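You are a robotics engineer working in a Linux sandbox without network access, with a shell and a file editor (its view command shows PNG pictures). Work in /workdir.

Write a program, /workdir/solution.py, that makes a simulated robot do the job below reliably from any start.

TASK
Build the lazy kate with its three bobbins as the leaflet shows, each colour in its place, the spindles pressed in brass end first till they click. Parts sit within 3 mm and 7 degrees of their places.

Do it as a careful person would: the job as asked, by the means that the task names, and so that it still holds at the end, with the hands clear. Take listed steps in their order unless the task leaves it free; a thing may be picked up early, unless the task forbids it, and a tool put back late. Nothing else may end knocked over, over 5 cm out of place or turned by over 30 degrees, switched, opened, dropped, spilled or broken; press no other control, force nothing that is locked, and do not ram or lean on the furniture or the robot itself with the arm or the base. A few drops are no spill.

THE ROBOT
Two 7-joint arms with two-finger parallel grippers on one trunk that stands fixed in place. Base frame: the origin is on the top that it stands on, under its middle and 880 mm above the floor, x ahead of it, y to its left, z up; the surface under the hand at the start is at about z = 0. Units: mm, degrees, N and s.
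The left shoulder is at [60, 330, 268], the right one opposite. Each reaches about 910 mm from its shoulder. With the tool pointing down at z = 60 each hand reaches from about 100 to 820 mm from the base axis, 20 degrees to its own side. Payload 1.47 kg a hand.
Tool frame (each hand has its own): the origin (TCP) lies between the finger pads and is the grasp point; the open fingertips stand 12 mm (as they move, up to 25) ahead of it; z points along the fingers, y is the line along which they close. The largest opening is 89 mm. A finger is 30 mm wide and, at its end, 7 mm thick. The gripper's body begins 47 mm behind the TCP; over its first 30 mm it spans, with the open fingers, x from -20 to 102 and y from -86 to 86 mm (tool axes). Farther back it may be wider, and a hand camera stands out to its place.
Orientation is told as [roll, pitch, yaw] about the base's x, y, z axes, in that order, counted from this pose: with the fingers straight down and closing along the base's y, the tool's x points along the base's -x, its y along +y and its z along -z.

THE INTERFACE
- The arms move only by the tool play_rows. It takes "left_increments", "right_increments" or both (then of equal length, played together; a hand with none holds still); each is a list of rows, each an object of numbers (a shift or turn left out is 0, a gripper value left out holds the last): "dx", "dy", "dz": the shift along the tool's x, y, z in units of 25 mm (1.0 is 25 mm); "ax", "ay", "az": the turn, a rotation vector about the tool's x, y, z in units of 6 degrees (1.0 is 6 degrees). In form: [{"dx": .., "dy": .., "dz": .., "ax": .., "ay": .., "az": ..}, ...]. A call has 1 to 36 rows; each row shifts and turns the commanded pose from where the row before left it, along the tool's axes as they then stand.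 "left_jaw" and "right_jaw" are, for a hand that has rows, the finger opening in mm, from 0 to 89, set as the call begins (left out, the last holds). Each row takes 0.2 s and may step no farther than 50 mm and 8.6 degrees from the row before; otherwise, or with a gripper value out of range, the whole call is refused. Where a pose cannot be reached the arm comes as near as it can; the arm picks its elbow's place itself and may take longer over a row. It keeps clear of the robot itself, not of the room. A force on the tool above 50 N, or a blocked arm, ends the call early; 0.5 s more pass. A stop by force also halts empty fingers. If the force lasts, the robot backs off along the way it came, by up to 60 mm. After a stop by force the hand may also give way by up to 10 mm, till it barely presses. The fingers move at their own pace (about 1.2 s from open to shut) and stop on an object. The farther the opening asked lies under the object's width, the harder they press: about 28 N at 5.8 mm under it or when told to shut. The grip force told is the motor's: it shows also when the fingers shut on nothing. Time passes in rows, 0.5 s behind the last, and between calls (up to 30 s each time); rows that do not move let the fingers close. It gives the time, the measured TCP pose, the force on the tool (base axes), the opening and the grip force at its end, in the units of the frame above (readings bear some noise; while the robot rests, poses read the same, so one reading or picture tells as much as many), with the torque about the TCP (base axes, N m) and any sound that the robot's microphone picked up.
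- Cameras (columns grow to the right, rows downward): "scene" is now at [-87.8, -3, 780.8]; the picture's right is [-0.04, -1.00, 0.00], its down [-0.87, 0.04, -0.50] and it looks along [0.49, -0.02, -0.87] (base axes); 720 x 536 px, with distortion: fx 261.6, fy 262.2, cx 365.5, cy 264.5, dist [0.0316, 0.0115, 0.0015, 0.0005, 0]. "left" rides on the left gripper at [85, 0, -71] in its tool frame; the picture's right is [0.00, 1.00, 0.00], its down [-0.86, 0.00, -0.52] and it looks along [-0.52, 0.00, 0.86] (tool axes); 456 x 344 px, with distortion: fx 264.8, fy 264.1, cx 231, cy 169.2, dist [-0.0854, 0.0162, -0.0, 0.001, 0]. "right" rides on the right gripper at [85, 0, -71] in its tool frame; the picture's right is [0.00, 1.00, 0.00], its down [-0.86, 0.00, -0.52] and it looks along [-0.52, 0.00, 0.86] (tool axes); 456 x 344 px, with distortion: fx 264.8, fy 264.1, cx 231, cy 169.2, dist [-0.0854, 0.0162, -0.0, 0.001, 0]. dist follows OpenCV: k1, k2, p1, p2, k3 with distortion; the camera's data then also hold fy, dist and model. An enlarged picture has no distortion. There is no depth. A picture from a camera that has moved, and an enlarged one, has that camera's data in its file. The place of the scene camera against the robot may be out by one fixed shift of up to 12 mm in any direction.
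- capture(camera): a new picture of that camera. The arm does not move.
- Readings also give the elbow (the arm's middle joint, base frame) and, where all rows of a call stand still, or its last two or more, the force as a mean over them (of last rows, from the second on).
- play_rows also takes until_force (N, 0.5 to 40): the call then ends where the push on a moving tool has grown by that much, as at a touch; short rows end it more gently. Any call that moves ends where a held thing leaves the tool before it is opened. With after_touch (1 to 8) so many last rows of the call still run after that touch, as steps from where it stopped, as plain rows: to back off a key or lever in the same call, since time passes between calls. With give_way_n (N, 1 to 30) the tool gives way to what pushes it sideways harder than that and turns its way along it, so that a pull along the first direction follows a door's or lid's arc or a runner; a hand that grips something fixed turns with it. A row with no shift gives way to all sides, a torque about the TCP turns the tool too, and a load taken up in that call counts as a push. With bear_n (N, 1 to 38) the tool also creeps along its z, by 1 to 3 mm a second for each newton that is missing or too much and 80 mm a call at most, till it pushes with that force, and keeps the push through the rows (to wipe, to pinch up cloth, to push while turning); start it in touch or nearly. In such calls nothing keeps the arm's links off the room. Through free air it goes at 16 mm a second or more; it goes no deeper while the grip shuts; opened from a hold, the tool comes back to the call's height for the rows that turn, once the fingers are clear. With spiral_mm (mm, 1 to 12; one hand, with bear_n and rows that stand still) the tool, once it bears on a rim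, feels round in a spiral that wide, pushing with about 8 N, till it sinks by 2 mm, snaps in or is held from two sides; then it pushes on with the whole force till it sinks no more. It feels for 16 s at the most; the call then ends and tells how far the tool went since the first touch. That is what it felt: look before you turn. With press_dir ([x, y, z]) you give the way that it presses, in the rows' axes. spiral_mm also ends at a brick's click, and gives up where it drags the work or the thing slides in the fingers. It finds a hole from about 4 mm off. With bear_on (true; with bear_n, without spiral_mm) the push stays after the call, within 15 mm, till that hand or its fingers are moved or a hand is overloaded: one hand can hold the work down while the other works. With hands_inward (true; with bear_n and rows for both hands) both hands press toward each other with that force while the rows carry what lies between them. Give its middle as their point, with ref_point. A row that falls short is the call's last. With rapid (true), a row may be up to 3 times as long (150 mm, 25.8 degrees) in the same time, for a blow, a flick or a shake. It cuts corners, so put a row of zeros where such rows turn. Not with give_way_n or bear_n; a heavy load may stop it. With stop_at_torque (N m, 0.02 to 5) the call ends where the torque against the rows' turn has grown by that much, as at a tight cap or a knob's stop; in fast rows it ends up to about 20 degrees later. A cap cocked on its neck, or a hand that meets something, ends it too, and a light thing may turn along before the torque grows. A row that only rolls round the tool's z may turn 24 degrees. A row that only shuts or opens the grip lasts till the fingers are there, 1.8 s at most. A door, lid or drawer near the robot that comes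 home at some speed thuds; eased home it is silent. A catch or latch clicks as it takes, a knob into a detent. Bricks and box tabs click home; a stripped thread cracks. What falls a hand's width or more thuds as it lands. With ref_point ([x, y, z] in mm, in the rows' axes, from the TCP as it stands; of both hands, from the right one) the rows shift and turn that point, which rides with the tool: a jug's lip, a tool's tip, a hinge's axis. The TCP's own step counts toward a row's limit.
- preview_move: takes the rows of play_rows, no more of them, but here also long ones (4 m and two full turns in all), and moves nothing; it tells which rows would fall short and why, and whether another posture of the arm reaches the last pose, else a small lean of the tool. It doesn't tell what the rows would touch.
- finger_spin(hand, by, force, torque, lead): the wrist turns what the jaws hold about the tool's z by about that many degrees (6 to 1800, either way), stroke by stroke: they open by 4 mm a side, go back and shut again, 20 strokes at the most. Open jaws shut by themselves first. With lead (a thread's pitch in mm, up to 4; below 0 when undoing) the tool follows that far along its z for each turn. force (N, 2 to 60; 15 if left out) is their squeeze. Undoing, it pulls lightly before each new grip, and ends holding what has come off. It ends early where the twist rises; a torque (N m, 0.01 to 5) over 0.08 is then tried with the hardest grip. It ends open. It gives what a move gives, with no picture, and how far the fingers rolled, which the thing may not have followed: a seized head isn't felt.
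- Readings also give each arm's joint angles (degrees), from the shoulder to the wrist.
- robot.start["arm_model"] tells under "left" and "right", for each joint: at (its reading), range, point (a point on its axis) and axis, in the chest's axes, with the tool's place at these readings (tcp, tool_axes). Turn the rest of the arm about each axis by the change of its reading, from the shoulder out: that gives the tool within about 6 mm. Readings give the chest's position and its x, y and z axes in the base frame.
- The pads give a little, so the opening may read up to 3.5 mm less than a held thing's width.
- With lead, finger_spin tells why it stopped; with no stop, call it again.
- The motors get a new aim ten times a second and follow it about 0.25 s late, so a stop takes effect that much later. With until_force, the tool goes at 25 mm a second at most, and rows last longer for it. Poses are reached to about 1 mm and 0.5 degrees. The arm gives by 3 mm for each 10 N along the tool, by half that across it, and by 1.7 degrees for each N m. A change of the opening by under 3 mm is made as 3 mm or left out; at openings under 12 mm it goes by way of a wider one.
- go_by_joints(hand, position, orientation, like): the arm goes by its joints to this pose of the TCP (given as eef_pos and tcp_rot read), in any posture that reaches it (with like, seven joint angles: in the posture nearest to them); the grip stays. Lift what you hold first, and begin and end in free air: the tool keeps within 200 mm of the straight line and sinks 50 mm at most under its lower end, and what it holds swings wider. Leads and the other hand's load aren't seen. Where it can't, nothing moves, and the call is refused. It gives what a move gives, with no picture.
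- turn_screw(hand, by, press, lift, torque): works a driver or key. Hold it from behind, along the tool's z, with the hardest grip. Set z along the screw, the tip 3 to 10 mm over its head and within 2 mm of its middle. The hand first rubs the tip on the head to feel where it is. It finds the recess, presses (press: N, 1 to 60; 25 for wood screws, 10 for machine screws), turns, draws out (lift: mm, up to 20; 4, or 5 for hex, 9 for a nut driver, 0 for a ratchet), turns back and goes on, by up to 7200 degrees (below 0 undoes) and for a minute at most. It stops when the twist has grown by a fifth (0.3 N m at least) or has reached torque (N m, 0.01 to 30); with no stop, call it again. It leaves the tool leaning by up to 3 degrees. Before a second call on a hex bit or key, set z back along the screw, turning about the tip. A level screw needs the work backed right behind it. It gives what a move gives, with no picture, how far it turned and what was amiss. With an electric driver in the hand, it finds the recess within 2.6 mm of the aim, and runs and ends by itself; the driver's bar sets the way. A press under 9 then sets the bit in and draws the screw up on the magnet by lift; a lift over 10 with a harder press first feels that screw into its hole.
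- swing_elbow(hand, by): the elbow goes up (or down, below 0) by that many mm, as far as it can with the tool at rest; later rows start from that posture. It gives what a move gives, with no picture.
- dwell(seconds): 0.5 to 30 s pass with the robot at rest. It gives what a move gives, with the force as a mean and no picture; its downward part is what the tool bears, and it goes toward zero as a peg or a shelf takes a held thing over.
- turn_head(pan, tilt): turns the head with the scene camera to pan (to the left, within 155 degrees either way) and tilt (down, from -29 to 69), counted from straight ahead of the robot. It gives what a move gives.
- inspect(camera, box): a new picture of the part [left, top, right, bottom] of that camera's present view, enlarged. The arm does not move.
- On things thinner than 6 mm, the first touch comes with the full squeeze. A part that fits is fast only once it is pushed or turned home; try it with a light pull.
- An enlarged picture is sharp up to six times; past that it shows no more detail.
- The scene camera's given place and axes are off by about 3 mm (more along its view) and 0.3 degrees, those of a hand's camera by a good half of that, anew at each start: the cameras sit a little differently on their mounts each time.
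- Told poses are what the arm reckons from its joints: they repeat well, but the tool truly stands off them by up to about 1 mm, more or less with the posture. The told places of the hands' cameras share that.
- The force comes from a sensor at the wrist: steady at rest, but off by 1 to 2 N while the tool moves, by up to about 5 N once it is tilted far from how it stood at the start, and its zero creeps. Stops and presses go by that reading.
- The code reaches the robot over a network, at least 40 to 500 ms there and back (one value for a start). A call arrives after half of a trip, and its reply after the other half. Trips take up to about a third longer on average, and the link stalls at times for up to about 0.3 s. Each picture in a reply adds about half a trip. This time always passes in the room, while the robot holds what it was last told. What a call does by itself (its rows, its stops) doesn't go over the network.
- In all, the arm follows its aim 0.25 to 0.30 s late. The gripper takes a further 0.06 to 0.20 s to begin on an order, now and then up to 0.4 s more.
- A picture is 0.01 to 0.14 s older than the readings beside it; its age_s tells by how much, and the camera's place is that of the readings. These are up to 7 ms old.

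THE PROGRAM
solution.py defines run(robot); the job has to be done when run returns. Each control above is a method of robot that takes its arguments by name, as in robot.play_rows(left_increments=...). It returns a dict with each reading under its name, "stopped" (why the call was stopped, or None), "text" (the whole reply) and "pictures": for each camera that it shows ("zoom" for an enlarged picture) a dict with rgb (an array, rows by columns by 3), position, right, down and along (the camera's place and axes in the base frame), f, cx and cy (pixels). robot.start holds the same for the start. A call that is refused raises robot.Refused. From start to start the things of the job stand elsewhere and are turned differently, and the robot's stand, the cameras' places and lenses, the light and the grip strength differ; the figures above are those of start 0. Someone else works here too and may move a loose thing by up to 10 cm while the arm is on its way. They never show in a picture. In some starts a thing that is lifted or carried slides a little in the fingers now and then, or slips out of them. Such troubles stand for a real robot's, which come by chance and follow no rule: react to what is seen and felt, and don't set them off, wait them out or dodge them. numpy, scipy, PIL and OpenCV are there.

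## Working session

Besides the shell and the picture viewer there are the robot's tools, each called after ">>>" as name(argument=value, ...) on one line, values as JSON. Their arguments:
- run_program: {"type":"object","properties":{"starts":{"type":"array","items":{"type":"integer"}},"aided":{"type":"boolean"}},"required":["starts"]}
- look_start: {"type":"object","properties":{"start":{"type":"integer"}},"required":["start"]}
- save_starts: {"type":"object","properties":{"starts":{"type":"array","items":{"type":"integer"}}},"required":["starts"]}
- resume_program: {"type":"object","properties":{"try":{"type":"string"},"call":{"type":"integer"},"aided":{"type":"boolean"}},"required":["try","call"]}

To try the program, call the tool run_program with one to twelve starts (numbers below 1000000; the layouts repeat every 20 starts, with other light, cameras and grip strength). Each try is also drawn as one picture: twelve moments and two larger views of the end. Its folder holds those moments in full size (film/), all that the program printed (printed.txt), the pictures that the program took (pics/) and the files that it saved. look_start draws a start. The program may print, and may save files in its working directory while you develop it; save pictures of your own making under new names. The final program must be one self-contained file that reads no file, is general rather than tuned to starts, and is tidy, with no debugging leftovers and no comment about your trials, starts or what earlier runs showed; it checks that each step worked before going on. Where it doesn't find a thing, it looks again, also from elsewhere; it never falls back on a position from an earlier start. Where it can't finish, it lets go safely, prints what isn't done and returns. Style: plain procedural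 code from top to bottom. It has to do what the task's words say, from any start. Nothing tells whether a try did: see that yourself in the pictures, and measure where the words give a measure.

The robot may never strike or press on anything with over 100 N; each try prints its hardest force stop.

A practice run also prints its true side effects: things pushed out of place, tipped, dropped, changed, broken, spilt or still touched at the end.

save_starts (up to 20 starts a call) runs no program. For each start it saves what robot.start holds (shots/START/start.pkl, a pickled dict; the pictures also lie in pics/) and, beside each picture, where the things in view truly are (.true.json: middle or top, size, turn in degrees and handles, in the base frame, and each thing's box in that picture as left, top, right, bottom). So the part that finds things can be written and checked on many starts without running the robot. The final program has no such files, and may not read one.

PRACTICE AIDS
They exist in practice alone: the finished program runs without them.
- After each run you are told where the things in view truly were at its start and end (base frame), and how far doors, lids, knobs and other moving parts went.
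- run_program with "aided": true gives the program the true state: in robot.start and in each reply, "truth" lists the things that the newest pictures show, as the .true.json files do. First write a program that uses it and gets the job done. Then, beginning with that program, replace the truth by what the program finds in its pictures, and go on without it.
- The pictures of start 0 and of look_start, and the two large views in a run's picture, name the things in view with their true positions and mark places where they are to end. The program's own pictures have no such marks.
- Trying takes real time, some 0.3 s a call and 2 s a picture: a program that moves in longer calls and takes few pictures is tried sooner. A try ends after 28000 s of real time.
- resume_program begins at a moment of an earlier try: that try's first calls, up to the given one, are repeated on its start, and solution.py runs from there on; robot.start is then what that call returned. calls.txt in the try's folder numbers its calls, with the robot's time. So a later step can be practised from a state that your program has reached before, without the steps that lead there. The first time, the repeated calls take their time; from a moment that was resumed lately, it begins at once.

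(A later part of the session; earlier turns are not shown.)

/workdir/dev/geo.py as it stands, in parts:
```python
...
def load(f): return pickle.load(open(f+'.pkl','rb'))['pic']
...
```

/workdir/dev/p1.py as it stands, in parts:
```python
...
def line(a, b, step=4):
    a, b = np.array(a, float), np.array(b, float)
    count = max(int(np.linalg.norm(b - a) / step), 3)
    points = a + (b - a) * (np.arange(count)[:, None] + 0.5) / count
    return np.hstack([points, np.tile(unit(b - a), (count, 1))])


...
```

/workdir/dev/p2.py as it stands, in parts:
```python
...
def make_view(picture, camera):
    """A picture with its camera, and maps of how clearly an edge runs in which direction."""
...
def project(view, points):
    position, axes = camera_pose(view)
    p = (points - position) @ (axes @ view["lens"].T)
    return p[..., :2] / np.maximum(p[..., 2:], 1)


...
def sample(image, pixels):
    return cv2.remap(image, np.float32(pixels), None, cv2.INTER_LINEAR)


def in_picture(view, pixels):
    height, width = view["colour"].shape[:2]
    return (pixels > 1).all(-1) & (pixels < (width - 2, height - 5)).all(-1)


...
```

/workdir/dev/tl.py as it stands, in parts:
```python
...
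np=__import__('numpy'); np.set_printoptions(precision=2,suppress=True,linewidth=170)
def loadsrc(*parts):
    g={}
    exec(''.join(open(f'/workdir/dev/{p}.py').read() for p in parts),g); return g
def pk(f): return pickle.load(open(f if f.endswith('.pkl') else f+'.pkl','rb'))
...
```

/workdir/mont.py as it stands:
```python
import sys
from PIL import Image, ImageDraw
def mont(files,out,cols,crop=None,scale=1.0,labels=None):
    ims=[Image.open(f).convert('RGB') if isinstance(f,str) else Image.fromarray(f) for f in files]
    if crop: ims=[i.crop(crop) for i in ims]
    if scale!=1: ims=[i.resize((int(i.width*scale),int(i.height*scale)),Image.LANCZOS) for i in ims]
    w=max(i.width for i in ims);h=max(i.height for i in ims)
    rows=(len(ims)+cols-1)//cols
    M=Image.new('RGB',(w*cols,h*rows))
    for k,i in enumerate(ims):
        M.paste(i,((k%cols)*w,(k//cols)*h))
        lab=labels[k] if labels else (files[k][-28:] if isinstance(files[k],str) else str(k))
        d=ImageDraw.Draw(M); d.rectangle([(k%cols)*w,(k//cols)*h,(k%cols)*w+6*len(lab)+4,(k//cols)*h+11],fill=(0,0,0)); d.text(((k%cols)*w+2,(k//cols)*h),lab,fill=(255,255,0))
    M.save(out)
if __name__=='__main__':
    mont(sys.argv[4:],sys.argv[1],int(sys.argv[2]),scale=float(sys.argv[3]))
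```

```bash
cd /workdir && cat dev/p3.py && cat dev/tl.py && cat dev/t2.py && nproc && free -g
```

```text
# ---------------------------------------------------------------- the room as a map of heights

CELL = 2
CORNER = np.array([-100, -900])
CELLS = (500, 900)


def cells_of(points):
    index = ((points[..., :2] - CORNER) / CELL + 0.5).astype(int)
    return np.clip(index[..., 0], 0, CELLS[0] - 1), np.clip(index[..., 1], 0, CELLS[1] - 1)


def spread_out(heights, by):
    size = 2 * int(abs(by) / CELL) + 1
    disc = cv2.getStructuringElement(cv2.MORPH_ELLIPSE, (size, size))
    return cv2.dilate(heights, disc) if by > 0 else cv2.erode(heights, disc)


def height_map(things):
    heights = np.zeros(CELLS, np.float32)
    for thing in things:
        points = apply(thing["pose"], SHAPES[thing["kind"]]["skin"])
        layer, outline = np.zeros(CELLS, np.float32), np.zeros(CELLS, np.uint8)
        index = cells_of(points)
        np.maximum.at(layer, index, points[:, 2])
        cv2.fillPoly(outline, [cv2.convexHull(np.c_[index[1], index[0]].astype(np.int32))], 1)
        size = int(SHAPES[thing["kind"]]["step"] / CELL) + 3 | 1
        heights = np.maximum(heights, cv2.dilate(layer, np.ones((size, size), np.uint8)) * outline)
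    return heights


def resting_height(kind, positions, rotations):
    skin = SHAPES[kind]["skin"]
    points = placed_points(positions * (1, 1, 0), rotations, skin[::len(skin) // 160 * 2 + 1])
    return (STATE["floor"][cells_of(points)] - points[..., 2]).max(1)


def map_clutter(views):
    """How high unknown things may stand on each spot: up to where the ground shows behind it."""
    spots = grid(range(CELLS[0]), range(CELLS[1]))[:, :2] * CELL + CORNER
    spots = np.c_[spots, STATE["floor"].ravel()]
    heights = np.full(len(spots), np.inf)
    for view in views:
        strange = (colour_mask(view, "board", "table") == 0) & ~silhouettes(view, all_things()[1:], 3) & ~rim(view)
        strange = cv2.morphologyEx(np.float32(strange), cv2.MORPH_OPEN, np.ones((3, 3)))
        strange = cv2.morphologyEx(strange, cv2.MORPH_CLOSE, np.ones((7, 7)))
        index = np.flatnonzero(in_picture(view, project(view, spots)))
        own = np.full(len(spots), np.inf)
        for rise in range(0, 150, 5):
            own[index] = rise
            u, v = np.clip(project(view, spots[index] + UP * rise), 0, np.array(strange.shape[::-1]) - 1).astype(int).T
            index = index[strange[v, u] > 0]
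        heights = np.minimum(heights, own)
    heights = np.where(np.isfinite(heights) & (heights > 10), spots[:, 2] + heights - 5, 0)
    STATE["clutter"] = heights.reshape(CELLS).astype(np.float32)


def rim(view):
    """The board's wooden edging in a picture."""
    board = STATE["fixtures"][:1]
    if not board:
        return np.zeros(view["colour"].shape[:2], bool)
    inner = project(view, apply(board[0]["pose"], [[-146, -426, 6], [146, -426, 6], [146, 426, 6], [-146, 426, 6]]))
    band = silhouettes(view, board, 3).astype(np.uint8)
    return cv2.fillPoly(band, [np.clip(inner, -3000, 3000).astype(np.int32)], 0) > 0


def all_things():
    return STATE["fixtures"] + STATE["built"] + STATE["loose"]


def fixture(kind):
    return next(thing for thing in STATE["fixtures"] if thing["kind"] == kind)


# ---------------------------------------------------------------- finding things

def attitudes(tilts, headings, spins=(0,)):
    """Rotations that lean a shape by each tilt toward each heading."""
    return [turn(UP, heading) @ turn(EYE[1], tilt) @ turn(UP, spin)
            for tilt in tilts for heading in headings for spin in spins]


ROUND = attitudes([0, 180], [0]) + attitudes([22], range(0, 360, 45))
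ODD_ROUND = attitudes([45, 135, 158], range(0, 360, 30)) + attitudes([68, 90, 112], range(0, 360, 20))
ASKEW = range(-24, 25, 3)
# For each kind: its colours, its usual and its rarer ways of lying, the step of the search,
# and how far its middle may be from the nearest spot of its colour.
LOOKS = dict(
    board=(["board"], attitudes([0], ASKEW), [], 12, 80),
    base=(["walnut"], attitudes([0], ASKEW), [], 6, 0),
    rack=(["wood"], attitudes([0], ASKEW), [], 5, 6),
    leaflet=(["paper"], attitudes([-65], ASKEW), [], 10, 30),
    spindle=(["brass", "wood", "orange"], attitudes([90], range(0, 360, 3)), attitudes([75, 105], range(0, 360, 3)), 3, 3),
    pad=(["cream"], ROUND[:1] + ROUND[2:], ODD_ROUND[:12] + ODD_ROUND[36:], 2.5, 6),
    pulley=(None, ROUND, ODD_ROUND, 3, 6),
    core=(None, ROUND[:1] + attitudes([90], range(0, 180, 8)), attitudes([45, 70], range(0, 360, 10)), 3, 3),
    disc=(None, ROUND, ODD_ROUND, 3, 6),
    bar=(["walnut"], attitudes([0], range(0, 180, 3)), attitudes([90], range(0, 180, 3))
         + [turn(UP, a) @ turn(EYE[0], b) for a in range(0, 360, 4) for b in (10, 25)], 4, 5),
    knob=(["wood"], ROUND[:1] + attitudes([75], range(0, 360, 30)), [], 2.5, 0),
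    post=(["wood"], attitudes([90], range(0, 360, 6), (0, 90)), attitudes([0], range(0, 180, 20))
          + attitudes([72, 108], range(0, 360, 8)), 4, 3))


def colour_points(kind):
    """Points of a shape that show its colour."""
    skin = SHAPES[kind]["skin"]
    skin = skin[skin[:, 2] < dict(spindle=-59, post=31).get(kind, np.inf)]
    middle = skin.mean(0)
    return middle + 0.85 * (skin[::len(skin) // 80 * 2 + 1] - middle)


def colour_share(mask, view, points):
    pixels = project(view, points)
    return sample(mask, pixels).sum(-1) / np.maximum(in_picture(view, pixels).sum(-1), 0.6 * points.shape[1])


def quality(view, thing):
    """How well a thing shows in a picture where it is believed to be, from 0 to about 1."""
    mask = colour_mask(view, *(LOOKS[thing["kind"]][0] or [thing["colour"]]))
    share = colour_share(mask, view, apply(thing["pose"], colour_points(thing["kind"]))[None])[0]
    return match(view, thing["kind"], thing["pose"]) * min(1, 0.2 + share / 0.7)


def rough_guesses(view, kind, colour, known, rotations):
    """Tries the kind in each rotation on every unexplained spot of its colour."""
    names, _, _, step, reach = LOOKS[kind]
    mask = colour_mask(view, *(names or [colour]))
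    scale = pixels_per_mm(view, on_level(view, np.array([mask.shape[::-1]]) / 2, 0)[0])
    spots = mask * ~silhouettes(view, known, 1) * ~(rim(view) & (names is not None))
    spots = cv2.morphologyEx(spots, cv2.MORPH_OPEN, np.ones((int(3 * scale) + 1,) * 2))
    spots = cv2.dilate(spots, np.ones((int(2 * reach * scale) + 1,) * 2))
    pixels = grid(*[np.arange(0, size, step * scale) for size in mask.shape[::-1]])
    pixels = pixels[spots[pixels[:, 1].astype(int), pixels[:, 0].astype(int)] > 0]
    ground = on_level(view, pixels, 0 if kind != "leaflet" else 130)
    inside = ((ground[:, :2] > STATE["area"][0]) & (ground[:, :2] < STATE["area"][1])).all(1)
    pixels, patches = pixels[inside], np.unique(ground[inside, :2] // (30 * step), axis=0, return_inverse=True)[1]
    tinted, guesses = colour_points(kind), []
    for patch in np.unique(patches):
        seeds = pixels[patches.ravel() == patch]
        for rotation in rotations:
            anchor = rotation @ tinted.mean(0)
            positions = on_level(view, seeds, 20) - anchor
            for _ in range(2):
                positions[:, 2] = resting_height(kind, positions, rotation[None])
                positions = on_level(view, seeds, positions[:, 2] + anchor[2]) - anchor
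            share = colour_share(mask, view, placed_points(positions, rotation[None], tinted))
            if share.max() < 0.35:
                continue
            keep = np.argsort(-share)[:np.clip((share > share.max() - 0.25).sum(), 1, 150)]
            points, directions, shown = template(view, kind, (positions[keep[0]], rotation))
            if shown.sum() > 10:
                points = placed_points(positions[keep], rotation[None], points)
                score = edge_score(view, points, directions, 0.6 * step) * np.minimum(1, 0.2 + share[keep] / 0.7)
                guesses.append((score.max(), (positions[keep[score.argmax()]], rotation)))
    return sorted(guesses, key=lambda guess: -guess[0])


def is_level(kind, rotation):
    """Whether a thing stands or lies as it would on a flat top."""
    if "box" in SHAPES[kind]:
        return abs(rotation[2]).max() > 0.999
    return min(abs(abs(rotation[2, 2]) - rest) for rest in (1, 0 if kind != "knob" else KNOB_LYING)) < 0.002


KNOB_LYING = np.cos(np.radians(75))


def settle(view, thing, slack):
    """A thing fitted on what it lies on: as on a flat top or, if that fits clearly better, leaning."""
    kind, pose = thing["kind"], thing["pose"]
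    swing = 0 if abs(pose[1][2, 2]) > 0.999 and "box" not in SHAPES[kind] else 60 * slack / SHAPES[kind]["size"]
    options = []
    if is_level(kind, pose[1]):
        options.append((0.0, fit([view], kind, pose, [slack, slack, 0, 0, 0, swing], resting=True)))
    if not options or options[0][1][1] < 0.5:
        lean = min(300 / SHAPES[kind]["size"], 8)
        start = options[0][1][0] if options else pose
        options.append((0.07, fit([view], kind, start, [slack, slack, 0, lean, lean, swing], resting=True)))
    found = [dict(thing, pose=fitted[0], quality=quality(view, dict(thing, pose=fitted[0])) - handicap)
             for handicap, fitted in options]
    return max(found, key=lambda option: option["quality"])


def candidates(views, kind, colour, known, count, rare=False):
    found = []
    for view in views:
        tried = []
        for score, pose in rough_guesses(view, kind, colour, known, LOOKS[kind][2 if rare else 1]):
            near = [other for other in tried if np.linalg.norm(other[0] - pose[0]) < 25]
            if score > 0.12 and len(near) < 3 and len(tried) < 4 + 3 * count:
                tried.append(pose)
                found.append(settle(view, dict(kind=kind, colour=colour, pose=pose), 0.7 * LOOKS[kind][3]))
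    return found


def overlap(a, b):
    """Whether two things would take up the same room."""
    if np.linalg.norm(a["pose"][0] - b["pose"][0]) > SHAPES[a["kind"]]["size"] + SHAPES[b["kind"]]["size"]:
        return False
    return any(is_inside(SHAPES[one["kind"]], apply(compose(invert(one["pose"]), other["pose"]),
                                                    0.8 * SHAPES[other["kind"]]["skin"])).mean() > 0.1
               for one, other in ((a, b), (b, a)))


def find_parts(views, wanted):
    """Adds to the loose parts those of the wanted (kind, colour) pairs that the pictures show."""
    wanted = list(wanted)
    for rare, least in ((False, 0.45), (False, 0.3), (True, 0.3)):
        found = []
        for kind, colour in sorted(set(wanted), key=str):
            alike = dict(knob=["rack"], post=["rack"], spindle=["rack"], bar=[] if rare else ["base"]).get(kind, [])
            known = STATE["built"] + STATE["loose"] + [fixture(name) for name in ["leaflet"] + alike]
            if kind not in ("spindle", "post") or least < 0.4:
                found += candidates(views, kind, colour, known, wanted.count((kind, colour)), rare)
        for thing in sorted(found, key=lambda one: -one["quality"]):
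            key = thing["kind"], thing["colour"]
            if thing["quality"] > least and key in wanted and not any(overlap(thing, o) for o in all_things()[1:]):
                STATE["loose"].append(thing)
                wanted.remove(key)


def find_racked(views, wanted):
    """Adds the spindles and the post that stand in the rack."""
    rack = fixture("rack")["pose"]
    for kind in ("post", "spindle"):
        slots = apply(rack, [[0, y, SHAPES[kind]["half"] - 6] for y in span(-90, 90, 1.5)])
        scores = np.zeros((len(views), len(slots)))
        for row, view in zip(scores, views):
            for part in np.array_split(np.arange(len(slots)), 6):
                points, directions, _ = template(view, kind, (slots[part].mean(0), rack[1]))
                row[part] = edge_score(view, placed_points(slots[part], rack[1][None], points), directions, 1)
        for _ in range(wanted.count((kind, None))):
            for thing in STATE["loose"]:
                scores[:, np.linalg.norm(slots - thing["pose"][0], axis=1) < 32] = -1
            view, slot = np.unravel_index(scores.argmax(), scores.shape)
            pose, score = fit([views[view]], kind, (slots[slot], rack[1]), [0.7, 1, 0, 0.5, 0, 0], rack[1], stiffness=0.005)
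            if score > 0.3:
                STATE["loose"].append(dict(kind=kind, colour=None, pose=pose, quality=score, racked=True))


def find_fixtures(view):
    """Finds the board, the base, the rack and the leaflet; tells whether all are there."""
    STATE["fixtures"] = []
    STATE["floor"] = np.zeros(CELLS, np.float32)
    for kind in ("board", "base", "rack", "leaflet"):
        step, found = LOOKS[kind][3], []
        for _, pose in rough_guesses(view, kind, None, STATE["fixtures"][1:], LOOKS[kind][1])[:4]:
            spread = [step, step, 0, 0, 2 * (kind == "leaflet"), 1.5]
            pose = fit([view], kind, pose, spread, resting=True)[0]
            found.append(dict(kind=kind, colour=None, pose=fit([view], kind, pose, [2, 2, 4, 0, spread[4], 0.3])[0]))
        best = max(found, key=lambda thing: quality(view, thing), default=None)
        if best is None or quality(view, best) < 0.2:
            return False
        if kind == "board":
            position, eye = best["pose"][0], camera_pose(view)[0]
            shift = (position - eye) * (position[2] - 6) / (position[2] - eye[2])
            move_camera("scene", -shift, [best])
        STATE["fixtures"].append(best)
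        lay_floor()
    return True


def move_camera(camera, shift, things):
    """Corrects the head camera's place, and with it the things that it found."""
    view_axes = STATE["lens"][camera]["axes"]
    STATE["mount_error"][camera] = STATE["mount_error"][camera][0] + view_axes.T @ shift, EYE
    for thing in things:
        thing["pose"] = thing["pose"][0] + shift, thing["pose"][1]


def lay_floor():
    STATE["floor"] = np.maximum(height_map(STATE["fixtures"][:1]), spread_out(height_map(STATE["fixtures"][1:3]), -4))


def set_grey(view):
    """Takes the board's grey as the camera's neutral colour."""
    pixels = grid(*[range(0, size, 4) for size in view["colour"].shape[1::-1]])
    ground = on_level(view, pixels, 12)
    colour = view["colour"][pixels[:, 1].astype(int), pixels[:, 0].astype(int)]
    near = (abs(ground[:, :2] - (320, 0)) < (150, 400)).all(1) & (colour[:, 2] > 4)
    STATE["grey"][view["camera"]] = np.median(colour[near & (abs(colour[:, :2] - (-0.04, 0)) < 0.2).all(1)], 0)
import sys,pickle,glob,time,json,os
from PIL import Image
sys.path.insert(0,'/workdir')
from mont import mont
np=__import__('numpy'); np.set_printoptions(precision=2,suppress=True,linewidth=170)
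def loadsrc(*parts):
    g={}
    exec(''.join(open(f'/workdir/dev/{p}.py').read() for p in parts),g); return g
def pk(f): return pickle.load(open(f if f.endswith('.pkl') else f+'.pkl','rb'))
def undist(p):
    import cv2
    if 'dist' not in p: return p
    K=np.array([[p['f'],0,p['cx']],[0,p['fy'],p['cy']],[0,0,1]]);K2=K.copy();K2[1,1]=K[0,0]
    q={k:v for k,v in p.items() if k!='dist'}; q['rgb']=cv2.undistort(p['rgb'],K,np.array(p['dist'],float),None,K2); return q
def draw(g,view,rgb,things,s=2,box=None,col=(255,0,0)):
    import cv2
    im=cv2.resize(rgb,None,fx=s,fy=s,interpolation=cv2.INTER_CUBIC); P=[]
    for t in things:
        pts,_,ok=g['template'](view,t['kind'],t['pose']); px=(g['project'](view,g['apply'](t['pose'],pts))+.5)*s-.5; P.append(px)
        for u,v in px[ok]: cv2.circle(im,(int(round(u*8)),int(round(v*8))),8 if s>1 else 4,col,-1,cv2.LINE_AA,3)
    if box:
        P=np.vstack(P); c=(P.min(0)+P.max(0))/2; r=max((P.max(0)-P.min(0)).max()*.62,20)
        im=cv2.warpAffine(im,np.array([[1,0,r-c[0]],[0,1,r-c[1]]])*box/2/r,(box,box),flags=cv2.INTER_LINEAR)
    return im
def toolpose(g,d,h):
    from scipy.spatial.transform import Rotation as Rot
    return np.array(d['state'][h+'_eef_pos']),Rot.from_euler('xyz',d['state'][h+'_tcp_rot'],degrees=True).as_matrix()@np.diag([-1.,1,-1])
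from tl import *
g=loadsrc('p1','p2','p3'); globals().update(g)
ims=[]
for run in ['011_start0/','011_start26/','011_start27/','014_start41/a_','014_start42/a_','014_start43/a_']:
    STATE.update(mount_error={c:(np.zeros(3),EYE) for c in('left','right','scene')},grey={},built=[],loose=[],fixtures=[],area=np.array([[60,-700],[640,700]]))
    p=undist(pk('runs/'+run+'full')['pic']); v=make_view(p,'scene'); STATE['lens']={'scene':dict(axes=v['told'][1])}
    t=time.time(); set_grey(v); ok=find_fixtures(v)
    print(run,ok,round(time.time()-t,1),camera_pose(v)[0]-v['told'][0],[(f['kind'],f['pose'][0].round(1).tolist(),Rotation.from_matrix(f['pose'][1]).as_euler('xyz',degrees=True).round(1).tolist()[1:],round(float(quality(v,f)),2)) for f in STATE['fixtures']])
    ims.append(draw(g,v,p['rgb'],STATE['fixtures'],2)[260:700,400:1080])
mont(ims,'m1.png',2)
2
               total        used        free      shared  buff/cache   available
Mem:               3           0           3           0           0           3
Swap:              0           0           0
```

```bash
cd /workdir && cat dev/lib0.py && cat dev/e7.py && cat mont.py
```

```text
import numpy as np, pickle, json
from scipy.spatial.transform import Rotation as Rot
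from PIL import Image
R0=np.diag([-1.,1,-1])
LOG=open('log.txt','w')
def log(*a):
    print(*a,file=LOG); LOG.flush()
def rpy(r,p,y): return Rot.from_euler('xyz',[r,p,y],degrees=True).as_matrix()@R0
def ori(yaw=0,tilt=0):
    # tilt>0: camera side goes up
    return Rot.from_euler('z',yaw,degrees=True).as_matrix()@Rot.from_euler('y',tilt,degrees=True).as_matrix()@R0
class S: pass
def init(robot):
    S.robot=robot; S.r=dict(robot.start); S.n=0; S.cmd={h:pose(h) for h in('left','right')}
    S.start=dict(robot.start); S.start['pictures']=dict(S.start.get('pictures') or {})
    for c in ('scene','left','right'):
        if c not in S.start['pictures']: S.start['pictures'][c]=robot.capture(camera=c)['pictures'][c]
def call(name,**k):
    r=getattr(S.robot,name)(**k); S.n+=1
    if 'left_eef_pos' in r: S.r=r
    return r
def pose(h): return np.array(S.r[h+'_eef_pos'],float), rpy(*S.r[h+'_tcp_rot'])
def rows(p0,Ra,p1,Rb,step=25,astep=7,n=None):
    rv=Rot.from_matrix(Ra.T@Rb).as_rotvec(degrees=True)
    d=np.array(p1,float)-p0
    if n is None: n=int(max(1,np.ceil(np.linalg.norm(d)/step),np.ceil(np.linalg.norm(rv)/astep)))
    out=[];R=Ra
    for i in range(n):
        t=R.T@d/n/25; a=rv/n/6
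        out.append(dict(dx=t[0],dy=t[1],dz=t[2],ax=a[0],ay=a[1],az=a[2]))
        R=R@Rot.from_rotvec(rv/n,degrees=True).as_matrix()
    return [{k:float(v) for k,v in o.items()} for o in out]
def brief(h,r=None):
    r=r or S.r
    return f"#{S.n} t={r['t']} {h} p={r[h+'_eef_pos']} r={r[h+'_tcp_rot']} F={r[h+'_contact_force']} M={r[h+'_moment']} w={r[h+'_width']} g={r[h+'_grip_force']} st={(r['stopped'] or '')[:60][17:]}"
def extra(r):
    return [l for l in r['text'].split('\n') if not l.startswith(('stopped','t:','left_','right_','chest','head','left joints','right joints'))]
def move(h,p=None,R=None,jaw=None,step=25,astep=7,n=None,hold=0,**k):
    p0,Ra=S.cmd[h] if k.pop('keep',False) else pose(h)
    p=p0 if p is None else np.array(p,float); R=Ra if R is None else R
    rs=rows(p0,Ra,p,R,step,astep,n)+[{}]*hold
    for i in range(0,len(rs),36):
        a={h+'_increments':rs[i:i+36],**k}
        if jaw is not None: a[h+'_jaw']=jaw
        r=call('play_rows',**a)
        log(brief(h),'err',np.round(pose(h)[0]-p,1),extra(r))
        if r['stopped']: break
    S.cmd[h]=pose(h) if r['stopped'] or 'bear_n' in k else (p,R)
    return r
def grip(h,w,n=1):
    r=call('play_rows',**{h+'_increments':[{}]*n,h+'_jaw':w}); log(brief(h),extra(r)); return r
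def keep(name,r,p):
    Image.fromarray(p['rgb']).save(name+'.png')
    pickle.dump(dict(pic=p,state={k:v for k,v in S.r.items() if k not in('pictures','arm_model')},truth=r.get('truth')),open(name+'.pkl','wb'))
def cap(c,name):
    r=call('capture',camera=c); p=r['pictures'][c]; keep(name,r,p); setattr(S,'cam_'+c,p); return r
def zoom(c,box,name):
    r=call('inspect',camera=c,box=[int(round(b)) for b in box]); p=r['pictures']['zoom']; keep(name,r,p); return r
def campose(c):
    s=S.start['pictures'][c]
    if c=='scene': return getattr(S,'cam_scene',s)
    p0=np.array(S.start[c+'_eef_pos']);Ra=rpy(*S.start[c+'_tcp_rot']);p,R=pose(c);D=R@Ra.T
    return dict(s,position=p+D@(s['position']-p0),right=D@s['right'],down=D@s['down'],along=D@s['along'])
def proj(c,P):
    d=np.array(P,float)-c['position']; z=d@c['along']; x=d@c['right']/z; y=d@c['down']/z
    if 'dist' in c:
        k=c['dist']; r2=x*x+y*y; f=1+k[0]*r2+k[1]*r2*r2
        x,y=x*f+2*k[2]*x*y+k[3]*(r2+2*x*x),y*f+k[2]*(r2+2*y*y)+2*k[3]*x*y
    return np.array([c['f']*x+c['cx'],c.get('fy',c['f'])*y+c['cy']]),z
def zoom_at(c,P,half,name):
    cam=campose(c);(u,v),z=proj(cam,P); s=half*cam['f']/z; H,W=cam['rgb'].shape[:2]
    return zoom(c,[max(0,u-s*4/3),max(0,v-s),min(W,u+s*4/3),min(H,v+s)],name)

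def fine(h,p,R):
    for i in range(5):
        move(h,p,R)
        if np.abs(pose(h)[0]-p)[:2].max()<0.45: break
def tipz(w): return 12-42.04+55*np.sqrt(1-((w/2-8.935)/55)**2)
PARK={'left':([330,400,340],[47,-44,-37,128,-25,90,-161]),'right':([330,-400,340],[55,-45,-50,128,-33,90,-161])}
SIZE={'felt brake pad':(31,8,38),'bobbin pulley':(56,16,46),'bobbin core':(21.5,80,57),'bobbin end disc':(56,11,132),'top bar':(24,10,150),'spindle knob':(24,27,160)}
def park(h):
    try: call('go_by_joints',hand=h,position=PARK[h][0],orientation=[0,0,0],like=PARK[h][1])
    except S.robot.Refused as e: log('refused',e)
    S.cmd[h]=pose(h)
def survey(tag):
    r=cap('scene',tag+'full'); c=S.cam_scene; T=[]
    P=np.array([proj(c,[x,y,0])[0] for x in(140,620) for y in(-640,620)])
    u0,u1=P[:,0].min(),P[:,0].max(); v0,v1=P[:,1].min(),P[:,1].max(); w=(u1-u0)/3
    for i in range(3):
        for t in zoom('scene',[u0+i*w-8,v0,u0+(i+1)*w+8,v1],f'{tag}tile{i}')['truth']+r['truth']:
            if not any(t['centre']==o['centre'] for o in T): T.append(t)
    pickle.dump(T,open(tag+'truth.pkl','wb'))
    return T
def inhand(h,r,name):
    p,R=pose(h)
    c=[t for t in r['truth'] if t['name']==name]
    if not c: return 'unlisted',S.r[h+'_width']
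    t=min(c,key=lambda t:np.linalg.norm(t['centre']-p))
    return np.round(R.T@(t['centre']-p),1).tolist(),t['tilt'],S.r[h+'_width'],t['centre']
def bestyaw(h,t,T,yb):
    w=SIZE[t['name']][0]+14; p=np.array(t['centre']); best=None
    for yaw in (range(-170,21,10) if h=='right' else range(-20,171,10)):
        R=ori(yaw); pts=[(x,s*y,z) for x in(-15,0,15) for s in(-1,1) for y,z in((w/2,0),(w/2+7,0),(w/2+15,10),(w/2+25,40),(w/2+45,60))]+[(x,y,68) for x in(-20,30,70,100) for y in(-30,0,30)]
        z0=14 if 'core' not in t['name'] else 64; m=30
        for x,y,z in pts:
            q=p+R@[x,y,0]
            for o in T:
                if o is t or o['foot_top_z'][1]+3<z0+z: continue
                d=q[:2]-o['centre'][:2]
                if o['name']=='top bar':
                    a=np.radians(o['yaw']);u=np.array([np.cos(a),np.sin(a)]);d=d-u*np.clip(d@u,-93,93);r=12
                else: r=o['size'][0]/2
                m=min(m,np.linalg.norm(d)-r)
            if z0+z<41: m=min(m,max(abs(q[0]-245)-60,abs(q[1]-yb)-125))
            for k in(-1,0,1): m=min(m,np.hypot(q[0]-265,q[1]-yb-85*k)-30)
            if q[0]>500+0.45*(z0+z): m=min(m,0)
        sc=m-abs(yaw-(-55 if h=='right' else 55))*.02
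        if best is None or sc>best[0]: best=(sc,yaw)
    return best[1]
def offset(c):
    best=[]
    for off in range(-150,151,50):
        px=[proj(c,[x,-34.6+off+y,38])[0] for x in(225,240,285) for y in range(-115,116,10)]
        v=np.array([c['rgb'][int(np.clip(b,0,539)),int(np.clip(a,0,719))]*(0<=a<720) for a,b in px],float)
        best.append((np.mean((v[:,0]>1.25*v[:,1])&(v[:,1]>v[:,2])),off))
    return max(best)[1]
def run(robot):
    init(robot)
    park('left');park('right')
    call('turn_head',pan=0,tilt=58)
    T=survey('a_')
    c=pickle.load(open('a_tile1.pkl','rb'))['pic']; off=offset(c); yb=-34.6+off
    log('names',sorted(set(t['name'] for t in T)),off)
    zoom_at('scene',[560,-170+off,130],230,'leaf')
    for h,s in(('left',1),('right',-1)):
        for i,yaw in enumerate((0,80,160)):
            move(h,[255,yb,170],ori(yaw*s),jaw=89,step=45,astep=8.4); cap(h,f'cal_{h}{i}')
        move(h,[255,yb,250],ori(90*s),step=45,astep=8.4)
        if h=='left': park(h)
    h='right';R=ori(-90)
    for i,(ys,y) in enumerate([(-195+off,yb+85),(-240+off,yb),(-285+off,yb-85)]):
        log('# spindle',i)
        move(h,[435,ys,215],R,jaw=26,step=45); cap(h,f'sp{i}_hover')
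        fine(h,[435,ys,200],R)
        move(h,[435,ys,129],R,step=15,until_force=6)
        grip(h,0)
        move(h,[435,ys,305],R)
        if S.r[h+'_width']<4: log('LOST after lift'); cap(h,f'sp{i}_lost'); zoom_at('scene',[400,ys,30],200,f'sp{i}_lostz'); continue
        move(h,[265,y,305],R)
        fine(h,[265.5+(2.5 if i==1 else 0),y,156],R)
        r=cap(h,f'sp{i}_held'); zoom_at(h,[265.5,y,45],22,f'sp{i}_heldz')
        log('INHAND',[(t['name'],t['centre'],t['tilt']) for t in r['truth'] if 'spindle' in t['name'] and 'knob' not in t['name']],S.r[h+'_width'])
        if S.r[h+'_width']<4: log('LOST'); move(h,[265,y,260],R); continue
        r=move(h,[265.5+(2.5 if i==1 else 0),y,140],R,step=3,until_force=5)
        if r['stopped'] and pose(h)[0][2]>147:
            zoom_at(h,[265.5,y,45],22,f'sp{i}_rim')
            r=call('play_rows',right_increments=[{}]*3,bear_n=26,spiral_mm=5); log('SPIRAL',brief(h),extra(r)); S.cmd[h]=pose(h)
        else:
            r=move(h,pose(h)[0]*[1,1,0]+[0,0,122],R,step=2,until_force=30,keep=True)
        grip(h,26)
        move(h,[265,y,260],R)
    cur='right'
    for name in SIZE:
        w,ht,seat=SIZE[name]
        todo=sorted([t for t in T if t['name']==name and t['tilt']<5],key=lambda t:t['centre'][1]*(1 if cur=='right' else -1))
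        for k,t in enumerate(todo):
            tag=name.split()[-1]+str(k); log('# job',tag,t['centre'])
            h='left' if t['centre'][1]>20 and name!='top bar' else 'right'
            if h!=cur: park(cur); cur=h
            for att in range(2):
                p=np.array(t['centre']); yaw=bestyaw(h,t,T,yb) if name!='top bar' else (t['yaw']%180)-180
                R=ori(yaw); z=t['foot_top_z'][0]+(1.5 if 'core' not in name else 52)+tipz(w)
                move(h,[p[0],p[1],250],R,jaw=w+14,step=45,astep=8.4)
                move(h,[p[0],p[1],z+100],R)
                r=cap(h,f'{tag}_hover{att}')
                c=[o for o in r['truth'] if o['name']==name]
                o=min(c,key=lambda o:np.linalg.norm(o['centre']-p)) if c else t
                if np.linalg.norm(o['centre']-p)<2: break
                log('MOVED',t['centre'],o); t.update(o); move(h,[p[0],p[1],250],R)
            r=move(h,[p[0],p[1],z],R,step=20,until_force=6)
            if pose(h)[0][2]>z+4: log('BLOCKED'); cap(h,tag+'_blocked'); move(h,[p[0],p[1],250],R); continue
            grip(h,w-8); below=z-t['foot_top_z'][0]; T.remove(t)
            move(h,[p[0],p[1],215+below],R)
            y=yb+(85*(k-1) if name!='top bar' else 0); R2=ori(-90 if name=='top bar' else -55 if h=='right' else 55)
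            if S.r[h+'_width']>w-6:
                move(h,[265.5,y,215+below],R2); fine(h,[265.5,y,190+below],R2)
            r=cap(h,tag+'_held'); ih=inhand(h,r,name); log('INHAND',ih,'expect',round(below-ht/2,1))
            if S.r[h+'_width']<w-6: log('LOST'); park(h); survey(tag+'lost_'); continue
            r=move(h,[265.5,y,max(133,seat+below-3)],R2,step=8,until_force=7)
            log('bottom at',pose(h)[0][2]-below,'seat',seat)
            grip(h,w+10)
            move(h,[265.5,y,260],R2)
            if k==2: cap(h,tag+'_after')
    park(cur)
    survey('z_')
import sys
from PIL import Image, ImageDraw
def mont(files,out,cols,crop=None,scale=1.0,labels=None):
    ims=[Image.open(f).convert('RGB') if isinstance(f,str) else Image.fromarray(f) for f in files]
    if crop: ims=[i.crop(crop) for i in ims]
    if scale!=1: ims=[i.resize((int(i.width*scale),int(i.height*scale)),Image.LANCZOS) for i in ims]
    w=max(i.width for i in ims);h=max(i.height for i in ims)
    rows=(len(ims)+cols-1)//cols
    M=Image.new('RGB',(w*cols,h*rows))
    for k,i in enumerate(ims):
        M.paste(i,((k%cols)*w,(k//cols)*h))
        lab=labels[k] if labels else (files[k][-28:] if isinstance(files[k],str) else str(k))
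        d=ImageDraw.Draw(M); d.rectangle([(k%cols)*w,(k//cols)*h,(k%cols)*w+6*len(lab)+4,(k//cols)*h+11],fill=(0,0,0)); d.text(((k%cols)*w+2,(k//cols)*h),lab,fill=(255,255,0))
    M.save(out)
if __name__=='__main__':
    mont(sys.argv[4:],sys.argv[1],int(sys.argv[2]),scale=float(sys.argv[3]))
```

View /workdir/m1.png

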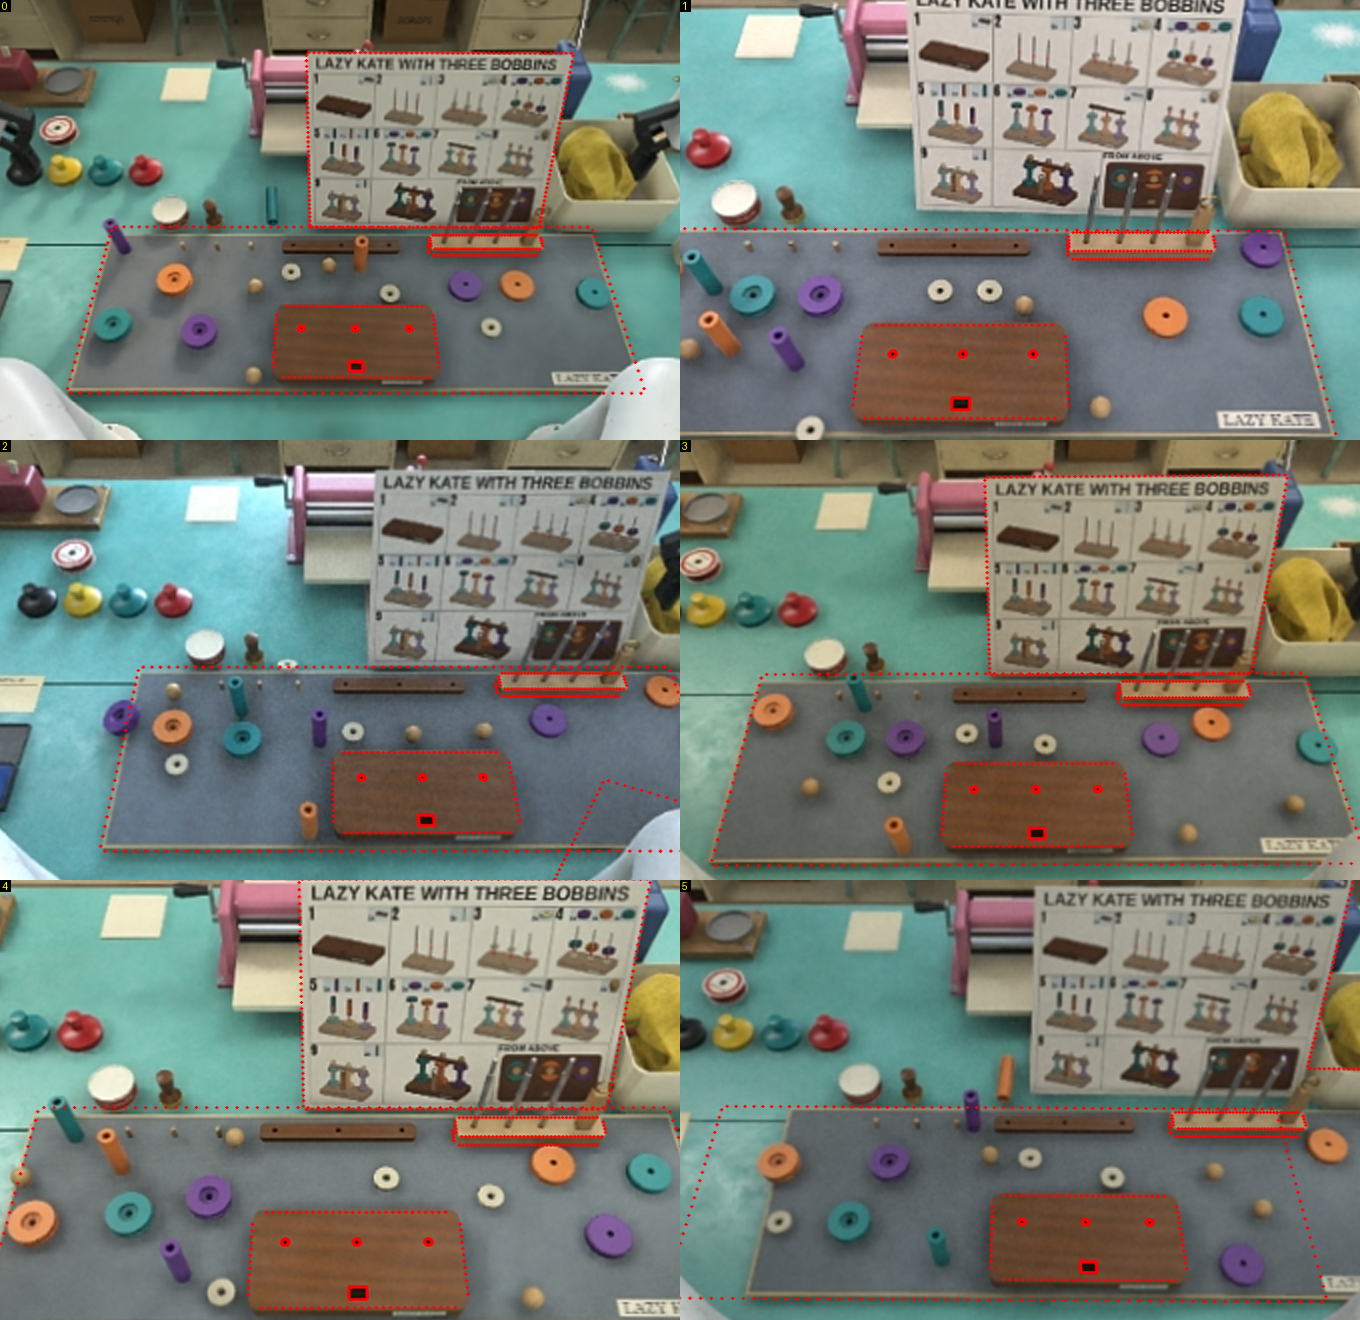

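```bash
cd /workdir && head -c 2600 dump.txt; echo; ls runs/014_start41 | tr '\n' ' ' | head -c 2500; echo; python3 -c "
import json,glob,collections
c=collections.Counter()
for f in glob.glob('shots/*/pics/*.true.json'):
    d=json.load(open(f)); d=d if isinstance(d,list) else d.get('things',d)
    for t in d: c[t['name']]+=1
print(c)
print(d[0])
"
```

```text
== start 0
   bobbin core [395.0, -47.0, 52.0] [22.0, 21.0, 80.0] -101.0 0 [12.0, 92.0] 
   bobbin core [431.0, 370.0, 52.0] [22.0, 21.0, 80.0] 31.0 0 [12.0, 92.0] 
   bobbin core [534.0, 115.0, 10.0] [22.0, 21.0, 80.0] -85.0 90 [-4.0, 25.0] 
   bobbin end disc [340.0, -440.0, 18.0] [56.0, 56.0, 11.0] -105.0 0 [12.0, 23.0] 
   bobbin end disc [355.0, -313.0, 18.0] [56.0, 56.0, 11.0] -90.0 0 [12.0, 23.0] 
   bobbin end disc [355.0, -225.0, 18.0] [56.0, 56.0, 11.0] -90.0 0 [12.0, 23.0] 
   bobbin pulley [268.0, 214.0, 20.0] [56.0, 56.0, 16.0] -171.0 0 [12.0, 28.0] 
   bobbin pulley [279.0, 355.0, 20.0] [56.0, 56.0, 16.0] -90.0 0 [12.0, 28.0] 
   bobbin pulley [363.0, 269.0, 20.0] [56.0, 56.0, 16.0] 88.0 0 [12.0, 28.0] 
   felt brake pad [276.0, -256.0, 16.0] [32.0, 30.0, 8.0] 98.0 0 [12.0, 20.0] 
   felt brake pad [339.0, -96.0, 16.0] [32.0, 30.0, 8.0] -80.0 0 [12.0, 20.0] 
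   felt brake pad [381.0, 72.0, 16.0] [32.0, 30.0, 8.0] 70.0 0 [12.0, 20.0] 
   spindle knob [191.0, 121.0, 26.0] [24.0, 24.0, 27.0] -124.0 0 [12.0, 39.0] 
   spindle knob [347.0, 130.0, 26.0] [24.0, 24.0, 27.0] 70.0 0 [12.0, 39.0] 
   spindle knob [389.0, 7.0, 26.0] [24.0, 24.0, 27.0] -87.0 0 [12.0, 39.0] 
   top bar [435.0, -15.0, 17.0] [210.0, 24.0, 10.0] -90.0 0 [12.0, 22.0] 
== start 1
   bobbin core [193.0, 145.0, 52.0] [22.0, 21.0, 80.0] 153.0 0 [12.0, 92.0] 
   bobbin core [353.0, 22.0, 52.0] [22.0, 21.0, 80.0] -81.0 0 [12.0, 92.0] 
   bobbin core [417.0, 226.0, 52.0] [22.0, 21.0, 80.0] 31.0 0 [12.0, 92.0] 
   bobbin end disc [341.0, -454.0, 18.0] [56.0, 56.0, 11.0] 85.0 0 [12.0, 23.0] 
   bobbin end disc [355.0, -225.0, 18.0] [56.0, 56.0, 11.0] -90.0 0 [12.0, 23.0] 
   bobbin end disc [381.0, -304.0, 18.0] [56.0, 56.0, 11.0] 77.0 0 [12.0, 23.0] 
   bobbin pulley [355.0, 155.0, 20.0] [56.0, 56.0, 16.0] -90.0 0 [12.0, 28.0] 
   bobbin pulley [355.0, 243.0, 20.0] [56.0, 56.0, 16.0] -90.0 0 [12.0, 28.0] 
   bobbin pulley [404.0, 363.0, 20.0] [56.0, 56.0, 16.0] -17.0 0 [12.0, 28.0] 
   felt brake pad [285.0, 173.0, 16.0] [32.0, 30.0, 8.0] 110.0 0 [12.0, 20.0] 
   felt brake pad [346.0, -52.0, 16.0] [32.0, 30.0, 8.0] -70.0 0 [12.0, 20.0] 
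   felt brake pad [365.0, 65.0, 16.0] [32.0, 30.0, 8.0] -90.0 0 [12.0, 20.0] 
   spindle knob [204.0, -238.0, 26.0] [24.0, 24.0, 27.0] 31.0 0 [12.0, 39.0] 
   spindle knob [245.0, -392.0, 26.0] [24.0, 24.0, 27.0] -18.0 0 [12.0, 39.0] 
   spindle knob [274.0, 281.0, 26.0] [24.0, 24.0, 27.0] -138.0 0 [12.0, 39.0] 
   top bar [435.0, -15.0, 17.0] [210.0, 24.0, 10.0] -90.0 0 [12.0, 22.0] 
== start 2
   bobbin core [234.0, 173.0, 52.0] [22.0, 21.0, 80.0]
a_full.pkl a_full.png a_tile0.pkl a_tile0.png a_tile1.pkl a_tile1.png a_tile2.pkl a_tile2.png a_truth.pkl bar0_held.pkl bar0_held.png bar0_hover0.pkl bar0_hover0.png cal_left0.pkl cal_left0.png cal_left1.pkl cal_left1.png cal_left2.pkl cal_left2.png cal_right0.pkl cal_right0.png cal_right1.pkl cal_right1.png cal_right2.pkl cal_right2.png calls.txt core0_held.pkl core0_held.png core0_hover0.pkl core0_hover0.png core1_held.pkl core1_held.png core1_hover0.pkl core1_hover0.png core2_after.pkl core2_after.png core2_held.pkl core2_held.png core2_hover0.pkl core2_hover0.png disc0_held.pkl disc0_held.png disc0_hover0.pkl disc0_hover0.png disc1_blocked.pkl disc1_blocked.png disc1_hover0.pkl disc1_hover0.png disc2_after.pkl disc2_after.png disc2_held.pkl disc2_held.png disc2_hover0.pkl disc2_hover0.png film film.png knob0_held.pkl knob0_held.png knob0_hover0.pkl knob0_hover0.png knob1_held.pkl knob1_held.png knob1_hover0.pkl knob1_hover0.png knob2_after.pkl knob2_after.png knob2_held.pkl knob2_held.png knob2_hover0.pkl knob2_hover0.png leaf.pkl leaf.png log.txt pad0_held.pkl pad0_held.png pad0_hover0.pkl pad0_hover0.png pad1_held.pkl pad1_held.png pad1_hover0.pkl pad1_hover0.png pad2_after.pkl pad2_after.png pad2_held.pkl pad2_held.png pad2_hover0.pkl pad2_hover0.png pics printed.txt pulley0_held.pkl pulley0_held.png pulley0_hover0.pkl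 pulley0_hover0.png pulley1_held.pkl pulley1_held.png pulley1_hover0.pkl pulley1_hover0.png pulley2_after.pkl pulley2_after.png pulley2_held.pkl pulley2_held.png pulley2_hover0.pkl pulley2_hover0.png solution.py sp0_held.pkl sp0_held.png sp0_heldz.pkl sp0_heldz.png sp0_hover.pkl sp0_hover.png sp1_held.pkl sp1_held.png sp1_heldz.pkl sp1_heldz.png sp1_hover.pkl sp1_hover.png sp1_rim.pkl sp1_rim.png sp2_held.pkl sp2_held.png sp2_heldz.pkl sp2_heldz.png sp2_hover.pkl sp2_hover.png z_full.pkl z_full.png z_tile0.pkl z_tile0.png z_tile1.pkl z_tile1.png z_tile2.pkl z_tile2.png z_truth.pkl 
Counter({'felt brake pad': 360, 'bobbin pulley': 360, 'bobbin core': 360, 'bobbin end disc': 360, 'spindle knob': 357, 'top bar': 120, 'yarn guide post': 3})
{'name': 'felt brake pad', 'centre': [402.0, 47.0, 16.0], 'size': [32.0, 30.0, 8.0], 'yaw': -60.0, 'tilt': 0, 'foot_top_z': [12.0, 20.0], 'box': [228, 26, 260, 61]}
```

```bash
cd /workdir && cat > dev/t3.py <<'EOF'
from tl import *
import cv2
g=loadsrc('p1','p2','p3'); globals().update(g)
ims=[]
for run,off in [('011_start0/',0),('011_start26/',100),('014_start43/a_',-50)]:
    STATE.update(mount_error={c:(np.zeros(3),EYE) for c in('left','right','scene')},grey={},built=[],loose=[],fixtures=[])
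    V=[make_view(pk('runs/'+run+f'tile{i}')['pic'],'scene') for i in range(3)]; P=[pk('runs/'+run+f'tile{i}')['pic'] for i in range(3)]
    true=np.array([245,-34.6+off,25.])
    pose,s=fit([V[1]],'base',(true,EYE),[10,10,0,0,0,1]); pose,s=fit([V[1]],'base',pose,[3,3,8,0,0,.5]); print(pose[0]-true,s)
    STATE['mount_error']['scene']=(V[1]['told'][1].T@(true-pose[0]),EYE)
    xs=np.arange(520,120,-.8); ys=np.arange(480,-560,-.8)+off
    G=np.dstack([*np.meshgrid(xs,ys,indexing='ij'),np.full((len(xs),len(ys)),12.)])
    out=np.zeros((len(xs),len(ys),3),np.uint8)
    for v,p in zip(V,P):
        px=project(v,G); m=in_picture(v,px); out[m]=sample(p['rgb'],px)[m]
    for x in (160,170,460,470): cv2.line(out,(0,int((520-x)/.8)),(2000,int((520-x)/.8)),(255,0,0))
    for y in (400,380,-450,-470): cv2.line(out,(int((480-y)/.8),0),(int((480-y)/.8),2000),(255,0,0))
    ims.append(out)
mont(ims,'m1.png',1)
EOF
cd dev && cd .. && python3 dev/t3.py
```

```text
[ 8.19 -3.6  -4.44] 0.5144055483228032
[-3.07 -5.35 -4.  ] 0.5110390919152061
[  3.64 -13.01  -4.17] 0.49367767272917185
```

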